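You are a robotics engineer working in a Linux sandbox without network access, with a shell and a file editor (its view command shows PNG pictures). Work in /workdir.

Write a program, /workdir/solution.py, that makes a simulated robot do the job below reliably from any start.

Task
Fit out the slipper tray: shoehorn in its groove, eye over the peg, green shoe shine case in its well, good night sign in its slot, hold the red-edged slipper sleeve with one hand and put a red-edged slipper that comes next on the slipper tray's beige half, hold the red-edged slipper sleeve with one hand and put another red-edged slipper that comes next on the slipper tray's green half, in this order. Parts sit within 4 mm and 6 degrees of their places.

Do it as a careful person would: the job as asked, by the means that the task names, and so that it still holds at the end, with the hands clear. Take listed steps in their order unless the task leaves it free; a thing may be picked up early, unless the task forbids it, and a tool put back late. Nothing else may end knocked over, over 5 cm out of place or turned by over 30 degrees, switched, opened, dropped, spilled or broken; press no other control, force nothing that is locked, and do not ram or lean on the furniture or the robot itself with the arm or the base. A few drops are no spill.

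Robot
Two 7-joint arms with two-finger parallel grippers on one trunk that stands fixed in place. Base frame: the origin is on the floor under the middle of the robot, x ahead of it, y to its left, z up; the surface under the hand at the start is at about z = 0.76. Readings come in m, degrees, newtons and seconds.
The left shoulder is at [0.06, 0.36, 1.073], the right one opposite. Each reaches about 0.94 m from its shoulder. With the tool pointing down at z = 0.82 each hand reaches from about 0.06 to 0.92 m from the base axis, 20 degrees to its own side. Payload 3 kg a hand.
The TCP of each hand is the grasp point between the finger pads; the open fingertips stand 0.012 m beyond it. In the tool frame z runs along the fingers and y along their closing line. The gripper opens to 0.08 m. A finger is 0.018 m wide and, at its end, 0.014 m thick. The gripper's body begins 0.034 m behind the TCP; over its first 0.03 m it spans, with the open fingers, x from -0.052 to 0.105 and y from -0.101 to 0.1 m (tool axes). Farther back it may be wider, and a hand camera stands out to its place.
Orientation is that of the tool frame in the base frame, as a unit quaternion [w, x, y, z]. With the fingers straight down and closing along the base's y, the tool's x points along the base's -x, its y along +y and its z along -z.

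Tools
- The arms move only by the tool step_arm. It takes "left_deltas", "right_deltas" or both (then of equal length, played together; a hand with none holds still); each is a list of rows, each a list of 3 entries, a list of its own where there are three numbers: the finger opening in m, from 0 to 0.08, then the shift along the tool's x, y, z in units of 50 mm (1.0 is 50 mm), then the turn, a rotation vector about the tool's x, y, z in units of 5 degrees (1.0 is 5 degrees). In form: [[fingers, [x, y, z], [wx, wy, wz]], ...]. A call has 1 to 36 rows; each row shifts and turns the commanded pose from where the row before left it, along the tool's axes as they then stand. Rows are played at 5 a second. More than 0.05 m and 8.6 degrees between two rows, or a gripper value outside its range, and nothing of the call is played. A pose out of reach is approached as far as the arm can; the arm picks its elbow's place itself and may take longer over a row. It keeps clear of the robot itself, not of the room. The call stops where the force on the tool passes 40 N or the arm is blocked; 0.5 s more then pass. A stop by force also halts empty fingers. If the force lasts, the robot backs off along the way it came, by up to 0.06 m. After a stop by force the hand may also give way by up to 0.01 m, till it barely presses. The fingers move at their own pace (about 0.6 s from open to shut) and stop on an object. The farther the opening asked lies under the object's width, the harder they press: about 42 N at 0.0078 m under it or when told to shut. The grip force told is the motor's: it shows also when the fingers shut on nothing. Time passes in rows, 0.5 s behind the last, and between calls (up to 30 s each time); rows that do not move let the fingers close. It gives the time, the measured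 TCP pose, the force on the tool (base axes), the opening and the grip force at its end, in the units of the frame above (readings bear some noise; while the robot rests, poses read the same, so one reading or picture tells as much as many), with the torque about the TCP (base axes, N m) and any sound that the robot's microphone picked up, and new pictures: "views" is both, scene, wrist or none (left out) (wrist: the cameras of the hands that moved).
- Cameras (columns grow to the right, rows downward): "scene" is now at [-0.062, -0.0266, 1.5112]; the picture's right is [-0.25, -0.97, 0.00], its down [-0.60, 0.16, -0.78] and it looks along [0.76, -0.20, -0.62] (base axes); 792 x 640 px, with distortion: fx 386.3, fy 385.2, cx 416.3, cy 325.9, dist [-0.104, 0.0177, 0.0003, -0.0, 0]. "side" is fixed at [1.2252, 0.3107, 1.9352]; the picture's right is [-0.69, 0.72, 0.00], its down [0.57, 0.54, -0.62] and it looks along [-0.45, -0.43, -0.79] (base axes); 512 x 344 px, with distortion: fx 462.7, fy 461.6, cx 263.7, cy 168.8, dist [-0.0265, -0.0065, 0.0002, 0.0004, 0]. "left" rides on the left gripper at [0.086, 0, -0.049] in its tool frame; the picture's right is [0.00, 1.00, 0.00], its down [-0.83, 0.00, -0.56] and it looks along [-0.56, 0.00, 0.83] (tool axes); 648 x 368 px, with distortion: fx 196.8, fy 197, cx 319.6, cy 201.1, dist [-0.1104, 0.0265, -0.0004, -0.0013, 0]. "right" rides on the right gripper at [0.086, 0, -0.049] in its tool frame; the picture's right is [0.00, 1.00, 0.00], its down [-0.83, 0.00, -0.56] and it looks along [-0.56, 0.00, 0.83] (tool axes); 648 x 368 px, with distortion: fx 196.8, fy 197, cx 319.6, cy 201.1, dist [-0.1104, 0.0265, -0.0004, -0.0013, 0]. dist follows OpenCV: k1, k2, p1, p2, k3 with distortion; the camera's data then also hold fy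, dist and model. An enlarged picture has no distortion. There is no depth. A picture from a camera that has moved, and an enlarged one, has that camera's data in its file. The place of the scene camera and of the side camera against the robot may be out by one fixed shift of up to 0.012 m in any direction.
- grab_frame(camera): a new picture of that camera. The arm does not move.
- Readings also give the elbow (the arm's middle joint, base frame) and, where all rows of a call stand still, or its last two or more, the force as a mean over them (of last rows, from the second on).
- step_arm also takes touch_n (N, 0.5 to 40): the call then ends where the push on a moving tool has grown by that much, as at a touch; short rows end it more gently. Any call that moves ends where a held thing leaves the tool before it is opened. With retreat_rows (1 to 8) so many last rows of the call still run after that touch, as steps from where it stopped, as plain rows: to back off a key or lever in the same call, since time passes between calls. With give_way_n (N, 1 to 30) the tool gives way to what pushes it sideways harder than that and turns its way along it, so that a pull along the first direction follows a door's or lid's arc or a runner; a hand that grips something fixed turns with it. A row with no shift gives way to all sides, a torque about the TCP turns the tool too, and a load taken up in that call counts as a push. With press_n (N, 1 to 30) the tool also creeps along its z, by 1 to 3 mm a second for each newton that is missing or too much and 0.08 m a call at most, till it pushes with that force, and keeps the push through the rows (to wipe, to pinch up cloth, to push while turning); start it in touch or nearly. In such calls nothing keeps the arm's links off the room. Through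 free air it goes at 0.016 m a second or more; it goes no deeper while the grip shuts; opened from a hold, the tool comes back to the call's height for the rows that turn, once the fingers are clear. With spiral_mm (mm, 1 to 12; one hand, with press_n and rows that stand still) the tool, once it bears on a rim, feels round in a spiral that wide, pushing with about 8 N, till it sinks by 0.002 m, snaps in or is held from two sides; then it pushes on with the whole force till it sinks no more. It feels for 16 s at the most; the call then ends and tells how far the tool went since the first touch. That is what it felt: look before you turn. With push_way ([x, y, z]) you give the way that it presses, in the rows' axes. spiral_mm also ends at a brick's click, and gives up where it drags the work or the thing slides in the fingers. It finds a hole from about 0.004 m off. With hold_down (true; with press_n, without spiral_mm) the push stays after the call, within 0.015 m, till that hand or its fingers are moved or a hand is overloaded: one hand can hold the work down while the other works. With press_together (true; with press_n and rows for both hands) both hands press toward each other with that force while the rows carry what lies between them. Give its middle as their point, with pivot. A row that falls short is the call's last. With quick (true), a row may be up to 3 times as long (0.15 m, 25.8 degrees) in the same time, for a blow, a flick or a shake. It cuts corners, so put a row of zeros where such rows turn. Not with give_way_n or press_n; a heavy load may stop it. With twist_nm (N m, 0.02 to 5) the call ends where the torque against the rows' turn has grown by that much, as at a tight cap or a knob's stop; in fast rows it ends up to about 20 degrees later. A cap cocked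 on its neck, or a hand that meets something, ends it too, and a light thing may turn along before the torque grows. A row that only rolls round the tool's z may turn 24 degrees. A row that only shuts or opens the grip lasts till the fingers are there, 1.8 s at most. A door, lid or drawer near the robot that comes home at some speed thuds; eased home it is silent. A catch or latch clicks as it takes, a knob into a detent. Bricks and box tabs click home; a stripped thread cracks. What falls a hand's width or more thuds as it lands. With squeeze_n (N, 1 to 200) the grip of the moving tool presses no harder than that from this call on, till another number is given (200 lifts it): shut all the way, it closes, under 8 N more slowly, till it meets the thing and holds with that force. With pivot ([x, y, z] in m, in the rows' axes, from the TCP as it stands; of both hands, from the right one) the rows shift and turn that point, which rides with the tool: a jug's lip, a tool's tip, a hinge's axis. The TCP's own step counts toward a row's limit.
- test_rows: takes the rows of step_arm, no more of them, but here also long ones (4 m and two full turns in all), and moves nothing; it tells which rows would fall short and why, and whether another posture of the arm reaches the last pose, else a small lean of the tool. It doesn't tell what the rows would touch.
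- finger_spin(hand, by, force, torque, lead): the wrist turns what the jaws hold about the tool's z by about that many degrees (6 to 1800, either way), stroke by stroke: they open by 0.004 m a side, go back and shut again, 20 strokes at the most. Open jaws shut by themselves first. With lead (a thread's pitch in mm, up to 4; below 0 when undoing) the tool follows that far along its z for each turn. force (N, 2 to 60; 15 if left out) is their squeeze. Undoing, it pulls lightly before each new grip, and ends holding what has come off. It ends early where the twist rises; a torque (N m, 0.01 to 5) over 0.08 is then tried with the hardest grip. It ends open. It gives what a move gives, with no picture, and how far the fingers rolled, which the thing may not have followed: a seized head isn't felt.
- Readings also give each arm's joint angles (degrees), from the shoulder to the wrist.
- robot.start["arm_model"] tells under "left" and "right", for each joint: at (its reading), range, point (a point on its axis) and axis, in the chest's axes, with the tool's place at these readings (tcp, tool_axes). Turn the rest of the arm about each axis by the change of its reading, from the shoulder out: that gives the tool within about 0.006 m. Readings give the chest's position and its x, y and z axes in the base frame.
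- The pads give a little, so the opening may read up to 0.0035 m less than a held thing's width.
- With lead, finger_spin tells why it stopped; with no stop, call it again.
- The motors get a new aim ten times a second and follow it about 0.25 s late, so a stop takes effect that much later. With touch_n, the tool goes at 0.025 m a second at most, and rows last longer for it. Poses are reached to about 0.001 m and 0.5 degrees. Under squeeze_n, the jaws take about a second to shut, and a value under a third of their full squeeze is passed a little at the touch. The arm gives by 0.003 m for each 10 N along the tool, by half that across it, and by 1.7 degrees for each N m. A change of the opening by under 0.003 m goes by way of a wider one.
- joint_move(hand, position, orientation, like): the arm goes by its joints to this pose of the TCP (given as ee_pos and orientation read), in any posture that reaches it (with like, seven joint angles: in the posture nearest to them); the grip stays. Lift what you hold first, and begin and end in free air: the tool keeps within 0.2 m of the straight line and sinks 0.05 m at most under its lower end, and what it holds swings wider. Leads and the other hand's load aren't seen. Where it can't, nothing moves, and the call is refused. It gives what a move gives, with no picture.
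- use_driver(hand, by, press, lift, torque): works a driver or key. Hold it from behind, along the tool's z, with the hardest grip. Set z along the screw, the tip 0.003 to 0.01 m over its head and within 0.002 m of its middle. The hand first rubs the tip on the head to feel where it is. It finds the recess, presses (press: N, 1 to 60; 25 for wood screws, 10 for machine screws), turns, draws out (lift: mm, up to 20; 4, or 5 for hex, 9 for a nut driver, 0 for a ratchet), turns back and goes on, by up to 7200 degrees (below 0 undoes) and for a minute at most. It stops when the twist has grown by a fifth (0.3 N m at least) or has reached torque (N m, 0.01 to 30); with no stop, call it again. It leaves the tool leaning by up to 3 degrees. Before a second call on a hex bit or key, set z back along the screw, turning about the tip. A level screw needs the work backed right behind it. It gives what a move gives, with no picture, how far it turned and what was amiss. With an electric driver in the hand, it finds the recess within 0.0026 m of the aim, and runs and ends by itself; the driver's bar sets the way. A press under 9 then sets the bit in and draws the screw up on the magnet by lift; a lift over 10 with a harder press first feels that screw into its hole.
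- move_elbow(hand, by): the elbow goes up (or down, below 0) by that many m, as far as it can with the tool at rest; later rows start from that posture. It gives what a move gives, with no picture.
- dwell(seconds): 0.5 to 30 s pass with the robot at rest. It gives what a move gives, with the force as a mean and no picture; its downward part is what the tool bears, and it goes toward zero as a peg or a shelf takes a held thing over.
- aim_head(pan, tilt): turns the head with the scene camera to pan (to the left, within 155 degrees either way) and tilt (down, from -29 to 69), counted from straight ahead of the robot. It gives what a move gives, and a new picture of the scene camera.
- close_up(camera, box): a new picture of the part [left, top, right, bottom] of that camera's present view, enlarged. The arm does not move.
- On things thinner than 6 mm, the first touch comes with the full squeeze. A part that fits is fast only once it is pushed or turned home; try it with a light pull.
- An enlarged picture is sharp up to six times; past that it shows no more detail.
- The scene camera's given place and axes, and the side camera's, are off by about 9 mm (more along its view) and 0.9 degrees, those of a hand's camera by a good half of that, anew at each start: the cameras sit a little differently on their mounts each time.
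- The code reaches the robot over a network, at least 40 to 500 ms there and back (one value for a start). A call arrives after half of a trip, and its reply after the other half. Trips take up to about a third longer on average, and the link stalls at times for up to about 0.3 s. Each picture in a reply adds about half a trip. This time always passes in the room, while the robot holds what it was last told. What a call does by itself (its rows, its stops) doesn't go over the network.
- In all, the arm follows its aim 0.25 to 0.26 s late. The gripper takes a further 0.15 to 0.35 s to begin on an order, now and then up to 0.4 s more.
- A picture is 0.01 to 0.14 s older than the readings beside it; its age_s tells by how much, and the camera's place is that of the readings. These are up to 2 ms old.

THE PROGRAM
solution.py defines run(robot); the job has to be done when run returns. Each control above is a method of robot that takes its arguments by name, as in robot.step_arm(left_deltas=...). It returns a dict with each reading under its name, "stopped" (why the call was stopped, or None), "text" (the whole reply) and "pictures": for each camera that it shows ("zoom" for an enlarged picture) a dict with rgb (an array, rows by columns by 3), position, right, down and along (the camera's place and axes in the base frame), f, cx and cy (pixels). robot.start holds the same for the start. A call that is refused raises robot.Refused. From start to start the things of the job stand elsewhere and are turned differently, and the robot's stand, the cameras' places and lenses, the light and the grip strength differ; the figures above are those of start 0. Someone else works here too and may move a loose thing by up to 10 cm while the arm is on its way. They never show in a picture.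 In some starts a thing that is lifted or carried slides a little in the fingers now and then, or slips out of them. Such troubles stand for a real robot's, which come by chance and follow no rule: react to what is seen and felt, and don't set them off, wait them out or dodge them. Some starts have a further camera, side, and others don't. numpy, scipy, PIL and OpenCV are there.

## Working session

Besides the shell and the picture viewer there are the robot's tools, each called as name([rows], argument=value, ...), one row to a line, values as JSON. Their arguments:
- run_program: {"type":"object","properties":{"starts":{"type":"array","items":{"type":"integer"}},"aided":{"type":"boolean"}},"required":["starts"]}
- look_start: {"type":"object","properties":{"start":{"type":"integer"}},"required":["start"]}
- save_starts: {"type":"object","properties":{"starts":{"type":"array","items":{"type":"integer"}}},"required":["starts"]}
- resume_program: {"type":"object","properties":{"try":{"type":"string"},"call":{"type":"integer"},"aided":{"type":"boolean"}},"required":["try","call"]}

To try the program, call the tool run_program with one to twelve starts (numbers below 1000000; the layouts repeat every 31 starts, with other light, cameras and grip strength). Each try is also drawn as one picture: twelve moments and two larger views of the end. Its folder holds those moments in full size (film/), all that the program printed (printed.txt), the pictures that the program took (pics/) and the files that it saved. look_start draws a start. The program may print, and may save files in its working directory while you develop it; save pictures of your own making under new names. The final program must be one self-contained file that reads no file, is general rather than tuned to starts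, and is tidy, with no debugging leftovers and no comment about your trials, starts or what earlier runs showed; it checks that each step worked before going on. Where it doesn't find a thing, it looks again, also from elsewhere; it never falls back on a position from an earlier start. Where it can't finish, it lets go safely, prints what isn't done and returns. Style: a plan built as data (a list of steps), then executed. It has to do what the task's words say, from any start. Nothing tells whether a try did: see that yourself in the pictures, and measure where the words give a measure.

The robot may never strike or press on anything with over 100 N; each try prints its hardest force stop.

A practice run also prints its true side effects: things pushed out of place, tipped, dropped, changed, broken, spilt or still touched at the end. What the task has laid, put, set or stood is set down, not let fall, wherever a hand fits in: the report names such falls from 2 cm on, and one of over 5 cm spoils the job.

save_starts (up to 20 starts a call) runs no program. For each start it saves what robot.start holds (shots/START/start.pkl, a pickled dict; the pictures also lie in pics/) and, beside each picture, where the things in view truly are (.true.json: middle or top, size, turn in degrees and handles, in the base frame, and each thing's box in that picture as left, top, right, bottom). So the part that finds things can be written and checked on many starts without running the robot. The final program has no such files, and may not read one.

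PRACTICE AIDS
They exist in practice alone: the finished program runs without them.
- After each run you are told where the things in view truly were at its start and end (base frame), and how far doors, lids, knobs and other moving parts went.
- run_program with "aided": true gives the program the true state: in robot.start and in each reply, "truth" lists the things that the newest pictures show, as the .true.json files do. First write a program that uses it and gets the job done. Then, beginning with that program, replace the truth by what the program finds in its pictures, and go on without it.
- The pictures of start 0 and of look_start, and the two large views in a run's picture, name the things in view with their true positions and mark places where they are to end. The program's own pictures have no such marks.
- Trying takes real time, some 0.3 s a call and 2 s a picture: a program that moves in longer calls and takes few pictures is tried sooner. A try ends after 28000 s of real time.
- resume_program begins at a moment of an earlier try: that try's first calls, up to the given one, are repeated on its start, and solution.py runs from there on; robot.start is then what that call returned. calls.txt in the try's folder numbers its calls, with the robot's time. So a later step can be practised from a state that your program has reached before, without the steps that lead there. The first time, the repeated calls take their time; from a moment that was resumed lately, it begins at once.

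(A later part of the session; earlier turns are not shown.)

```bash
cd /workdir && cat src/b_sight.py src/c_things.py
```

```text
# ---------------------------------------------------------------- edges

BRIGHTER = (0.33, 0.34, 0.33)
DARKER = (-0.6, -0.2, -0.2)
PALER = (0.0, 0.2, 0.8)
LESS_RED = (-0.6, 1.0, 0.0)
GREENER = (-1.6, 1.6, 0.0)
REDDER = (1.0, -1.0, 0.0)


def edge(points, outward, along=None, contrast=BRIGHTER, stripe=0.0, shows_from=(0, 0, 0), hides_wall=False):
    """Edge points as rows: place, way out, way along, the side from which it shows (zero for any),
    what the inner side has more of (in log RGB), and its half width if it is a stripe.
    With hides_wall it counts only while the wall under it is hidden."""
    along = np.cross((0, 0, 1), outward) if along is None else along
    shows_from = np.subtract((0, 0, 0.1), outward) if hides_wall else shows_from
    return np.c_[np.hstack(np.broadcast_arrays(points, outward, along, shows_from)),
                 np.tile(np.r_[contrast, stripe], (len(points), 1))]


def line(start, end, outward, spacing=0.003, **kind):
    span = np.subtract(end, start)
    count = int(np.clip(norm(span) / spacing, 4, 40))
    return edge(np.linspace(start, end, count + 2)[1:-1], outward, span / norm(span), **kind)


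def arc(centre, radius, start=0, end=360, count=36, **kind):
    angles = np.radians(start + (np.arange(count) + 0.5) * (end - start) / count)
    outward = np.c_[np.cos(angles), np.sin(angles), 0 * angles]
    return edge(centre + radius * outward, outward, **kind)


def rectangle(x0, x1, y0, y1, z, corner=0.0, spacing=0.003, **kind):
    left, right, low, high = x0 + corner, x1 - corner, y0 + corner, y1 - corner
    sides = [line((left, y, z), (right, y, z), (0, out, 0), spacing, **kind) for y, out in ((y0, -1), (y1, 1))]
    sides += [line((x, low, z), (x, high, z), (out, 0, 0), spacing, **kind) for x, out in ((x0, -1), (x1, 1))]
    bends = [arc((x, y, z), corner, 90 * k, 90 * k + 90, int(corner * np.pi / 2 / spacing), **kind)
             for k, (x, y) in enumerate([(right, high), (left, high), (left, low), (right, low)])]
    return np.vstack(sides + bends)


def mirrored(side):
    """A closed outline from its left side."""
    return np.vstack([side, side[::-1] * (1, -1)])


def curve(side, z, count, **kind):
    """Edge points along both sides of a smooth outline whose left side runs toward +x."""
    run = np.r_[0, np.cumsum(norm(np.diff(side, axis=0), axis=1))]
    spline, stations = CubicSpline(run, side), np.linspace(0, run[-1], 2 * count + 1)[1::2]
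    outward = spline(stations, 1)[:, ::-1] * (-1, 1)
    outward /= norm(outward, axis=1, keepdims=True)
    return edge(np.c_[mirrored(spline(stations)), np.full(2 * count, z)], np.c_[mirrored(outward), np.zeros(2 * count)], **kind)


def hollow(edges):
    """The same edges round an opening."""
    return np.c_[edges[:, :3], -edges[:, 3:6], edges[:, 6:]]


def on_wall(edges):
    """The same outline as the lower edge of a band on the walls."""
    return np.c_[edges[:, :3], np.tile((0, 0, -1), (len(edges), 1)), edges[:, 6:9], edges[:, 3:6] - (0, 0, 0.15), edges[:, 12:]]


def moved(edges, pose):
    return np.c_[carry(pose, edges[:, :3]), (edges[:, 3:12].reshape(-1, 3) @ pose[:3, :3].T).reshape(-1, 9), edges[:, 12:]]


def box(x, y, z):
    return np.array(list(product(x, y, z)), float)


def hand_boxes(opening):
    """Lowest and highest corners, in the tool's axes, of fingertips, finger shanks, body and camera."""
    inner = opening / 2
    return np.array([[(-0.0095, inner, -0.008), (0.0095, inner + 0.015, TIP)],
                     [(-0.0095, -inner - 0.015, -0.008), (0.0095, -inner, TIP)],
                     [(-0.012, inner, -0.034), (0.012, inner + 0.028, -0.008)],
                     [(-0.012, -inner - 0.028, -0.034), (0.012, -inner, -0.008)],
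                     [(-0.052, -0.102, -0.13), (0.034, 0.102, -0.034)],
                     [(0.034, -0.04, -0.09), (0.106, 0.04, -0.034)]])


def gap(boxes, pose, points):
    """The least distance from the boxes, standing at pose, to the points."""
    local = carry(inv(pose), points)
    outside = np.maximum(boxes[:, None, 0] - local, local - boxes[:, None, 1])
    return (norm(np.maximum(outside, 0), axis=-1) + np.minimum(outside.max(-1), 0)).min()


def lowest(boxes, pose):
    return min(carry(pose, box(*corners.T))[:, 2].min() for corners in boxes)


# ---------------------------------------------------------------- pictures

class View:
    """A picture of the hand camera. mount is the camera's true pose in the frame of its given one,
    offset the fixed shift of its given places against the readings of the hand, and cast its tint in log RGB."""

    def __init__(self, picture, hand, mount, offset, cast):
        self.picture, self.hand, self.mount = picture, hand, mount
        self.given = frame(picture["position"] - offset)
        axes = np.array([picture["right"], picture["down"], picture["along"]], float).T
        self.given[:3, :3] = Rotation.from_matrix(axes).as_matrix()
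        blur = 0.7 if "dist" in picture else 1.1
        self.tones = np.log(cv2.GaussianBlur(picture["rgb"].astype(np.float32), (0, 0), blur) + 4) - np.float32(cast)
        self.clear = np.ones(self.tones.shape[:2], np.uint8)
        self.hide(carry(hand, box((-0.05, 0.034), (-0.102, 0.102), (-0.036, -0.032))))

    @property
    def camera(self):
        return self.given @ self.mount

    def pixels(self, points):
        local = carry(inv(self.camera), points)
        depth = np.maximum(local[..., 2], 0.25 * norm(local, axis=-1))
        x, y = local[..., 0] / depth, local[..., 1] / depth
        k1, k2, p1, p2, _ = self.picture.get("dist", np.zeros(5))
        square = x * x + y * y
        gain = 1 + k1 * square + k2 * square ** 2
        x, y = (x * gain + 2 * p1 * x * y + p2 * (square + 2 * x * x),
                y * gain + 2 * p2 * x * y + p1 * (square + 2 * y * y))
        f = self.picture["f"]
        return np.stack([f * x + self.picture["cx"], self.picture.get("fy", f) * y + self.picture["cy"]], -1) - 0.5

    def hide(self, corners):
        """Leave out what the body with these corners covers."""
        cv2.fillConvexPoly(self.clear, cv2.convexHull(self.pixels(corners).round().astype(np.int32)), 0)

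    def hide_fingers(self, opening):
        for low, high in hand_boxes(opening)[:4]:
            self.hide(carry(self.hand, box(*zip(low - 0.002, high + 0.002))))

    def sample(self, pixels):
        """Log RGB at a grid of pixels, and where that is worth anything."""
        grid = np.clip(pixels, -99, 9999).astype(np.float32)
        return (cv2.remap(self.tones, grid, None, cv2.INTER_CUBIC, borderMode=cv2.BORDER_REPLICATE),
                cv2.remap(self.clear, grid, None, cv2.INTER_NEAREST) > 0)

    def edges(self, edges, pose, reach):
        """Look across each edge point for the real edge. Gives the points in sight, where the edge is,
        the way across it, the pixels in a metre, and whether an edge was there."""
        points, outward, along, shows_from = np.hsplit(moved(edges, pose)[:, :12], 4)
        contrast, stripe = edges[:, None, 12:15], edges[:, 15]
        middle = self.pixels(points)
        along = self.pixels(points + 1e-4 * along) - middle
        along /= norm(along, axis=1, keepdims=True) + 1e-12
        across = along[:, ::-1] * (1, -1)
        scale = ((self.pixels(points + 1e-4 * outward) - middle) * across).sum(1) / 1e-4
        across, scale = across * np.sign(scale)[:, None], abs(scale) + 1e-9
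        window = np.maximum(reach * scale, 1.6)
        offsets = window[:, None] * np.linspace(-1, 1, 41)
        flank = np.maximum(stripe * 2 * scale, np.where(stripe, 1.8, 0.9))[:, None]

        def profile(shift):
            line_of_sight = middle[:, None] + across[:, None] * (offsets + shift)[..., None]
            tones, clear = zip(*(self.sample(line_of_sight + k * along[:, None]) for k in (-1.5, 0, 1.5)))
            return (np.mean(tones, 0) * contrast).sum(-1), np.all(clear, (0, 2))

        (inside, clear_in), (centre, _), (outside, clear_out) = profile(-flank), profile(0), profile(flank)
        brightest = np.maximum(inside, outside)
        step = np.exp(inside - brightest.max(1, keepdims=True)) - np.exp(outside - brightest.max(1, keepdims=True))
        strength = np.where(stripe[:, None], centre - (inside + outside) / 2 - 0.3 * abs(inside - outside), step)
        best = (strength * (1 - 0.4 * np.linspace(-1, 1, 41) ** 2)).argmax(1)
        peak = np.clip(best, 1, 39)
        rows = np.arange(len(edges))
        before, top, after = (strength[rows, peak + k] for k in (-1, 0, 1))
        fine = np.clip(0.5 * (before - after) / np.minimum(before - 2 * top + after, -1e-9), -2, 2)
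        spot = middle + across * (offsets[rows, peak] + fine * window / 20)[:, None]
        seen = clear_in & clear_out & (scale > 60) & (((self.camera[:3, 3] - points) * shows_from).sum(1) >= 0)
        return edges[seen, :3], spot[seen], across[seen], scale[seen], ((best == peak) & (top > 0.025))[seen]

    def misses(self, sighting, pose, tolerance=0.00012):
        """How far the edges of a sighting lie from those of the thing at pose, in their own uncertainties."""
        points, spots, across, scale, found = sighting
        miss = ((self.pixels(carry(pose, points)) - spots) * across).sum(1) / np.hypot(0.25, tolerance * scale)
        return np.where(found, miss, 9.0)


def tamed(misses, limit):
    """Misses whose squares add up to a Cauchy loss, so that stray edges count for little."""
    return np.sign(misses) * limit * np.sqrt(np.log1p((misses / limit) ** 2))


FLAT = (0.02, 0.02, 0.0001, 0.001, 0.001, 0.2)
ON_TABLE = (0.01, 0.01, 0.0002, 0.0005, 0.0005, 0.05)
LEANING = (0.005, 0.005, 0.0002, 0.001, 0.05, 0.1)
FREE = (0.02, 0.02, 0.003, 0.03, 0.05, 0.2)
ASKEW = (0.02, 0.02, 0.006, 0.1, 0.1, 0.2)
BETWEEN_PADS = (0.003, 0.0001, 0.003, 0.003, 0.05, 0.003)


def fit(views, edges, pose, reaches, slack=FLAT, tolerance=0.00012, fewest=16):
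    """Move pose, within slack, till the edges lie on those in the pictures.
    Gives the pose and the share of the edge points in sight that agree with it, if there are not too few."""
    change = np.zeros(6)
    for reach in reaches:
        sightings = [view.edges(edges, pose @ twist(change * slack), reach) for view in views]

        def misses(trial):
            return np.concatenate([v.misses(s, pose @ twist(trial * slack), tolerance) for v, s in zip(views, sightings)])

        limit = max(1.2, 0.12 * reach / tolerance)
        change = least_squares(lambda c: np.r_[0.5 * tamed(misses(c), limit), c], change, max_nfev=25).x
    agree = abs(misses(change)) < 2.5
    return pose @ twist(change * slack), agree.mean() if len(agree) >= fewest else 0.0


# ---------------------------------------------------------------- finding things by colour and outline

# Middle and spread of log(green / red) and log(green / blue).
COLOURS = {"wood": (-0.24, 0.53, 0.16, 0.17), "beige": (-0.11, 0.32, 0.13, 0.12),
           "green": (0.23, 0.24, 0.22, 0.16), "pale": (-0.05, 0.06, 0.17, 0.12)}


def likeness(tones, colour):
    red, blue, red_spread, blue_spread = COLOURS[colour]
    square = (((tones[..., 1] - tones[..., 0] - red) / red_spread) ** 2
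              + ((tones[..., 1] - tones[..., 2] - blue) / blue_spread) ** 2)
    return 1 / (1 + square ** 2)


def colour_cast(view, patches, pose):
    """The tint, in log RGB, that the coloured oblongs of a thing at pose have in the picture."""
    tints = []
    for colour, level, corners in patches:
        tones, clear = view.sample(view.pixels(carry(pose, box(*np.linspace(corners[0], corners[2], 20).T, (level,))))[None])
        red, blue = COLOURS[colour][:2]
        tints.append(tones[clear] - tones[clear][:, 1:2] + (red, 0, blue))
    return np.median(np.vstack(tints), axis=0)


def distinct(peaks, distance, angle):
    """Of (score, pose) pairs that lie close together the best one only, in the order of their scores."""
    places = []
    for score, pose in sorted(peaks, key=lambda peak: -peak[0])[:60]:
        if all(np.any(np.greater(apart(pose, other), (distance, angle))) for _, other in places):
            places.append((score, pose))
    return places


def search(view, patches, floor, area, cell, turns, leave_out=()):
    """Slide coloured polygons, each at its height over the floor, across a plan of the area (x0, x1, y0, y1).
    Gives distinct places as (score, pose), the best first."""
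    x, y = np.meshgrid(np.arange(*area[:2], cell), np.arange(*area[2:], cell))
    wanted = np.ones(x.shape, np.uint8)
    for corners in leave_out:
        cv2.fillConvexPoly(wanted, cv2.convexHull(((corners[:, :2] - area[::2]) / cell).round().astype(np.int32)), 0)
    plans = []
    for colour, level, _ in patches:
        tones, clear = view.sample(view.pixels(np.stack([x, y, 0 * x + floor + level], -1)))
        plans.append(np.where(clear & (wanted > 0), likeness(tones, colour), 0.25).astype(np.float32))
    half = int(max(norm(polygon, axis=1).max() for *_, polygon in patches) / cell) + 8
    peaks = []
    for turn in turns:
        score = np.zeros(x.shape, np.float32)
        for plan, (*_, polygon) in zip(plans, patches):
            inside = np.zeros((2 * half + 1,) * 2, np.uint8)
            corners = (polygon @ frame(yaw=turn)[:2, :2].T / cell + half) * 16
            cv2.fillPoly(inside, [corners.round().astype(np.int32)], 1, shift=4)
            border = cv2.dilate(inside, np.ones((11, 11))) - cv2.dilate(inside, np.ones((3, 3)))
            score += cv2.filter2D(plan, -1, inside / inside.sum() - border / border.sum(), borderType=cv2.BORDER_REPLICATE)
        for _ in range(3):
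            row, column = np.unravel_index(score.argmax(), score.shape)
            peaks.append((score[row, column] / len(patches), frame((x[row, column], y[row, column], floor), turn)))
            cv2.circle(score, (int(column), int(row)), half // 2, 0, -1)
    return distinct(peaks, 0.4 * half * cell, 30)


def scan(view, edges, pose, span, turns=(0,), cell=0.002):
    """Slide and turn the edges within span (x, y) of pose. Gives distinct poses at which they stand out, the best first."""
    shifts = box(*(np.arange(-half, half + cell / 2, cell) for half in span), (0,)) @ pose[:3, :3].T
    peaks = []
    for turn in turns:
        turned = pose @ frame(yaw=turn)
        points, outward, _, shows_from, contrast, stripe = np.hsplit(moved(edges, turned), (3, 6, 9, 12, 15))
        inside, centre, outside = (view.sample(view.pixels(shifts[:, None] + points + side * outward))
                                   for side in (-0.0025, 0, 0.0025))
        seen = inside[1] & outside[1] & (((view.camera[:3, 3] - points) * shows_from).sum(1) >= 0)
        inside, centre, outside = ((tones * contrast).sum(-1) for tones, _ in (inside, centre, outside))
        step = np.where(stripe.T, centre - np.maximum(inside, outside), inside - outside)
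        score = (seen * np.tanh(step / 0.1)).sum(1)
        for _ in range(2):
            peaks.append((score.max(), shifted(turned, *shifts[score.argmax()])))
            score[norm(shifts - shifts[score.argmax()], axis=1) < 0.008] = -np.inf
    return [pose for _, pose in distinct(peaks, 0.008, 12)]


def redness(view, points):
    tones, _ = view.sample(view.pixels(points)[None])
    return tones[0] @ REDDER


def oblong(x0, x1, y0, y1):
    return np.array([(x0, y0), (x1, y0), (x1, y1), (x0, y1)], float)


# ---------------------------------------------------------------- the things

@dataclass(eq=False)
class Thing:
    """Looks and bulk of a thing, in its own frame, whose origin lies on its underside.
    It stands that high over the desk, unless it has come down on one of its bases."""
    name: str
    patches: list
    turns: range
    edges: np.ndarray
    solids: list
    least_match: float
    stands_on: float = 0.0
    bases: tuple = ()
    cell: float = 0.002
    tolerance: float = 0.00012

    def points(self, pose):
        """Points all over the thing's bulk."""
        grids = [[np.linspace(a, b, int((b - a) / 0.012) + 2) for a, b in solid] for solid in self.solids]
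        return carry(pose, np.vstack([box(*grid) for grid in grids]))

    @property
    def boxes(self):
        return np.array(self.solids).transpose(0, 2, 1)

    @property
    def height(self):
        return self.boxes[:, 1, 2].max()

    @property
    def top(self):
        return frame((0, 0, self.height))

    @property
    def middle(self):
        return frame(self.boxes.mean((0, 1)))

    def corners(self, pose):
        return [carry(pose, box(*solid)) for solid in self.solids]


@dataclass(eq=False)
class Part(Thing):
    """A thing with a seat in the tray. A grip is a tool pose in the part's frame and the width that it spans;
    a spare grip only takes it to a stage on the mat, where it can be gripped anew.
    The part first meets the tray at the height entry, and leaves its seat in view when held that far aside."""
    seat: np.ndarray = None
    entry: float = 0.0
    rim: float = 0.0
    aside: float = 0.0
    grips: tuple = ()
    spare_grips: tuple = ()
    stages: tuple = ()
    two_way: bool = False
    leans: tuple = (0,)
    slack: tuple = FLAT
    near_edges: np.ndarray = None
    held_edges: np.ndarray = None
    becomes: Thing = None
    righted: np.ndarray = None


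MAT, RIM, BAR, BLOCK, PEG = 0.0055, 0.009, 0.0199, 0.0169, 0.0297
STAGE, HALF_TURN = frame((-0.066, -0.07, MAT), -90), frame(yaw=180)
RINGS = np.vstack([arc((x, 0, 0.0058), 0.024, stripe=0.001) for x in (-0.066, 0.066)])
TRAY = Thing(
    "slipper tray", [("green", MAT, oblong(-0.131, 0, -0.152, 0.152)), ("beige", MAT, oblong(0, 0.131, -0.152, 0.152))],
    range(0, 360, 4),
    np.vstack([RINGS,
               line((-0.1345, 0.152, BAR), (0.1345, 0.152, BAR), (0, -1, 0), contrast=(0, -1, 0), hides_wall=True),
               line((-0.1345, 0.2038, BAR), (0.1345, 0.2038, BAR), (0, 1, 0), contrast=(-1, 1, 0.3)),
               line((-0.1305, -0.15, 0.0057), (-0.1305, 0.15, 0.0057), (-1, 0, 0), hides_wall=True),
               line((0.1308, -0.15, 0.0057), (0.1308, 0.15, 0.0057), (1, 0, 0), hides_wall=True),
               line((-0.13, -0.1518, 0.0057), (0.13, -0.1518, 0.0057), (0, -1, 0), hides_wall=True),
               hollow(rectangle(-0.1243, -0.0613, 0.1596, 0.1963, BAR)),
               hollow(rectangle(-0.0463, 0.1223, 0.1588, 0.1972, BAR)),
               hollow(rectangle(0.1406, 0.1476, -0.036, 0.036, BLOCK))]),
    [((-0.136, 0.136), (-0.157, 0.152), (0, MAT)), ((-0.135, 0.135), (0.152, 0.204), (0, BAR)),
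     ((-0.136, -0.131), (-0.157, 0.152), (0, RIM)), ((0.131, 0.136), (-0.157, 0.152), (0, RIM)),
     ((-0.136, 0.136), (-0.157, -0.152), (0, RIM))], 0.9, cell=0.004)

# The shoehorn's origin is under its eye, with the blade toward -x.
HORN_SIDE = np.array([(0.013, 0.011), (-0.07, 0.011), (-0.1, 0.0165), (-0.128, 0.017), (-0.14, 0.008)])
HORN_EDGES = np.vstack([line((-0.0697, y, 0.0155), (0.013, y, 0.0155), (0, np.sign(y), 0), hides_wall=True) for y in (-0.011, 0.011)]
                       + [line((0.013, -0.011, 0.0155), (0.013, 0.011, 0.0155), (1, 0, 0), 0.0015, hides_wall=True),
                          hollow(arc((0, 0, 0.0155), 0.0042, count=24))])
HORN = Part(
    "shoehorn", [("wood", 0.013, mirrored(HORN_SIDE))], range(0, 360, 5), HORN_EDGES,
    [((-0.07, 0.013), (-0.011, 0.011), (0, 0.016)), ((-0.14, -0.07), (-0.0175, 0.0175), (0, 0.016))], 1.4, bases=(TRAY,),
    seat=frame((0.104, 0.1779, 0.012)), entry=PEG, rim=BAR, near_edges=HORN_EDGES, held_edges=HORN_EDGES,
    grips=[(tool((x, 0, 0.0195), 180, 25), 0.022) for x in (-0.054, -0.042)],
    spare_grips=[(tool((x, 0, 0.017 + 0.00025 * abs(roll)), yaw, 0, roll), 0.022)
                 for roll in (0, 8, -8) for x in (-0.056, -0.04) for yaw in (0, 180)], stages=[STAGE])

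CASE_EMBLEM = arc((0, 0, 0.026), 0.00725, stripe=0.00045, shows_from=(0, 0, 1))
CASE_TOP = rectangle(-0.0296, 0.0296, -0.0163, 0.0163, 0.0238, 0.01, contrast=GREENER, hides_wall=True)
CASE_SEAM = on_wall(rectangle(-0.03, 0.03, -0.0166, 0.0166, 0.0118, 0.01, contrast=DARKER))
CASE_FOOT = on_wall(rectangle(-0.0299, 0.0299, -0.017, 0.017, 0.0001, 0.01))
CASE_SPANS = [(180, 0.034), (0, 0.034), (90, 0.06), (-90, 0.06)]
CASE = Part(
    "shoe shine case", [("green", 0.024, oblong(-0.029, 0.029, -0.016, 0.016))], range(0, 180, 6),
    np.vstack([CASE_EMBLEM, CASE_TOP]), [((-0.03, 0.03), (-0.017, 0.017), (0, 0.026))], 0.7, bases=(TRAY,),
    seat=frame((-0.0928, 0.1779, 0.012)), entry=BAR, rim=BAR, aside=0.04, two_way=True,
    near_edges=np.vstack([CASE_EMBLEM, CASE_TOP, CASE_SEAM]), held_edges=np.vstack([CASE_EMBLEM, CASE_SEAM, CASE_FOOT]),
    grips=[(tool((0, 0, 0.0228 + 0.00012 * tilt), yaw, tilt), width) for tilt in (12, 24, 0) for yaw, width in CASE_SPANS],
    spare_grips=[(tool((0, 0, 0.024), yaw, 0, roll), width) for roll in (7, -7) for yaw, width in CASE_SPANS],
    stages=[frame((0.045, -0.07, MAT))])

# The sign's faces look along x, and the camera is on the +x side when it is gripped. It may lean in its slot.
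SIGN_EMBLEM = arc((0, 0, 0), 0.0068, stripe=0.0004, contrast=DARKER, shows_from=(0, 0, 1))
SIGN_FACE = np.vstack([moved(SIGN_EMBLEM, frame((0.0025, 0, 0.0431), tilt=90)),
                       line((-0.0023, -0.035, 0.055), (-0.0023, 0.035, 0.055), (-1, 0, 0), contrast=PALER)]
                      + [line((0.002, y, 0.014), (0.002, y, 0.053), (0, np.sign(y), 0), contrast=PALER) for y in (-0.035, 0.035)])
SIGN = Part(
    "good night sign", [("wood", 0.012, oblong(-0.018, 0.018, -0.042, 0.042)),
                        ("pale", 0.06, oblong(-0.002, 0.002, -0.034, 0.034))], range(0, 180, 4),
    np.vstack([rectangle(-0.0025, 0.0025, -0.035, 0.035, 0.055, spacing=0.002),
               rectangle(-0.018, 0.018, -0.042, 0.042, 0.0102, hides_wall=True)]),
    [((-0.0025, 0.0025), (-0.035, 0.035), (0, 0.055))], 1.08, stands_on=0.0048, bases=(TRAY,),
    seat=frame((0.1441, 0, 0.005)), entry=BLOCK, rim=BLOCK, aside=0.012, two_way=True, leans=(0, -5, 5, -10, 10),
    slack=LEANING, near_edges=SIGN_FACE,
    held_edges=np.vstack([SIGN_FACE, line((0.0025, -0.035, 0.0004), (0.0025, 0.035, 0.0004), (0, 0, -1), 0.002, contrast=PALER)]),
    grips=[(tool((0, 0, 0.04), 180, 40), 0.07)], stages=[shifted(STAGE, y=-0.045)])

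PARTS = [HORN, CASE, SIGN]
HOLDER = Thing(
    "sign holder", SIGN.patches[:1], SIGN.turns, rectangle(-0.018, 0.018, -0.042, 0.042, 0.015, hides_wall=True),
    [((-0.018, 0.018), (-0.042, 0.042), (0, 0.015))], 1.1)


def tumbled(name, becomes, size, pale, edges, grip, tip=65, turn=0, **kind):
    """A part that has come down on another side, where it has that size and shows a pale oblong on top.
    Gripped across y at the point grip and tipped that far over its +x edge, it becomes the other, turned by turn."""
    x, y, z = size[0] / 2, size[1] / 2, size[2]
    righted = frame((x, 0, z / 2), tilt=-90) @ frame(yaw=turn)
    return Part(name, [("pale", z, pale)], range(0, 360, 6), edges, [((-x, x), (-y, y), (0, z))], 0.0,
                bases=(TRAY, HOLDER), slack=ASKEW, near_edges=edges, becomes=becomes, righted=righted,
                spare_grips=[(tool(grip, 0, tilt), 2 * y) for tilt in (-20, -16, -12)],
                stages=[STAGE @ frame((0, 0, 0), yaw, tip) @ frame((-x, 0, 0)) for yaw in (0, 180)], **kind)


CASE_BAND = np.vstack([CASE_EMBLEM] + [on_wall(rectangle(-0.03, 0.03, -0.0168, 0.0168, z, 0.01, 0.001, contrast=contrast))
                                       for z, contrast in ((0.0118, DARKER), (0.0001, BRIGHTER))])
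CASE_ON_END = tumbled(
    "case on its end", CASE, (0.026, 0.034, 0.06), oblong(0.001, 0.013, -0.015, 0.015),
    moved(CASE_BAND, frame((0.013, 0, 0.03), tilt=-90)), (-0.002, 0, 0.042))
CASE_ON_SIDE = tumbled(
    "case on its side", CASE, (0.026, 0.06, 0.034), oblong(0.001, 0.013, -0.027, 0.027),
    moved(CASE_BAND, frame((0.013, 0, 0.017), tilt=-90) @ frame(yaw=90)), (-0.002, 0, 0.022), turn=90)
CASE_ON_LID = tumbled(
    "case on its lid", CASE_ON_SIDE, (0.034, 0.06, 0.026), oblong(-0.016, 0.016, -0.029, 0.029),
    rectangle(-0.0168, 0.0168, -0.0298, 0.0298, 0.026, 0.01, 0.0015), (-0.002, 0, 0.018), two_way=True)
FLAT_SIGN_EDGES = np.vstack([moved(SIGN_EMBLEM, frame((-0.0156, 0, 0.005))),
                             rectangle(-0.0275, 0.0275, -0.035, 0.035, 0.005, contrast=PALER)])
FLAT_SIGN = tumbled(
    "fallen sign", SIGN, (0.055, 0.07, 0.005), oblong(-0.027, 0.027, -0.034, 0.034),
    FLAT_SIGN_EDGES, (-0.018, 0, 0.0155), tip=90, held_edges=FLAT_SIGN_EDGES)

# The ways in which each part may lie, the right way last.
LIES = [[HORN], [CASE_ON_LID, CASE_ON_SIDE, CASE_ON_END, CASE], [FLAT_SIGN, SIGN]]

# The middle of a slipper's red edging, from the heel to the toe.
SLIPPER_SIDE = np.array([(0, 0), (0.0048, 0.018), (0.0155, 0.0315), (0.04, 0.0402), (0.095, 0.044), (0.155, 0.0526),
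                         (0.21, 0.056), (0.25, 0.0465), (0.272, 0.026), (0.2805, 0)])
HEEL_IN_SLEEVE = 0.0345

# A slipper's origin is where its heel is gripped, and x runs toward the toe.
SOLE, SLIPPER_LENGTH = 0.0065, 0.272
INSOLE_SIDE = np.array([(-0.0087, 0), (-0.0058, 0.0145), (0, 0.0239), (0.01, 0.0322), (0.02, 0.0361), (0.04, 0.0377),
                        (0.06, 0.0388), (0.085, 0.041), (0.11, 0.0443)])
HEEL = curve(INSOLE_SIDE[:7], SOLE, 18, contrast=LESS_RED)
INSOLE = curve(INSOLE_SIDE, SOLE, 36, contrast=LESS_RED)
BEIGE_SLIPPER, GREEN_SLIPPER = SLIPPERS = [Part(
    f"slipper for the {half} half", [("pale", SOLE, mirrored(SLIPPER_SIDE) - (0.012, 0))], range(0, 360, 5), INSOLE,
    [((-0.016, 0.1), (-0.048, 0.048), (0, 0.008)), ((0.1, 0.25), (-0.06, 0.06), (0, 0.016)),
     ((0.25, 0.272), (-0.04, 0.04), (0, 0.014))], 1.2, cell=0.004,
    tolerance=0.0006, seat=frame((x, -0.135, MAT), 90)) for half, x in (("beige", 0.0655), ("green", -0.0655))]

# The sleeve's origin is at its mouth, and x runs into it. The edging that shows through tells it from other sleeves.
SLEEVE = Thing(
    "slipper sleeve", [("pale", 0.008, oblong(0, 0.322, -0.071, 0.071))], range(0, 360, 5),
    np.vstack([line((0, -0.065, 0.006), (0, 0.065, 0.006), (-1, 0, 0), 0.005, contrast=LESS_RED),
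               curve(SLIPPER_SIDE + (HEEL_IN_SLEEVE, 0), 0.011, 40, contrast=REDDER, stripe=0.003)]
              + [line((0.005, y, 0.004), (0.26, y, 0.004), (0, np.sign(y), 0), 0.016, contrast=LESS_RED)
                 for y in (-0.072, 0.072)]),
    [((0, 0.322), (-0.073, 0.073), (0, 0.023))], 1.45, cell=0.004, tolerance=0.0008)
SLEEVE_END = np.vstack([line((0.322, -0.06, 0.004), (0.322, 0.06, 0.004), (1, 0, 0), 0.005, contrast=LESS_RED)]
                       + [line((0.1, y, 0.004), (0.31, y, 0.004), (0, np.sign(y), 0), 0.01, contrast=LESS_RED)
                          for y in (-0.07, 0.07)])
```

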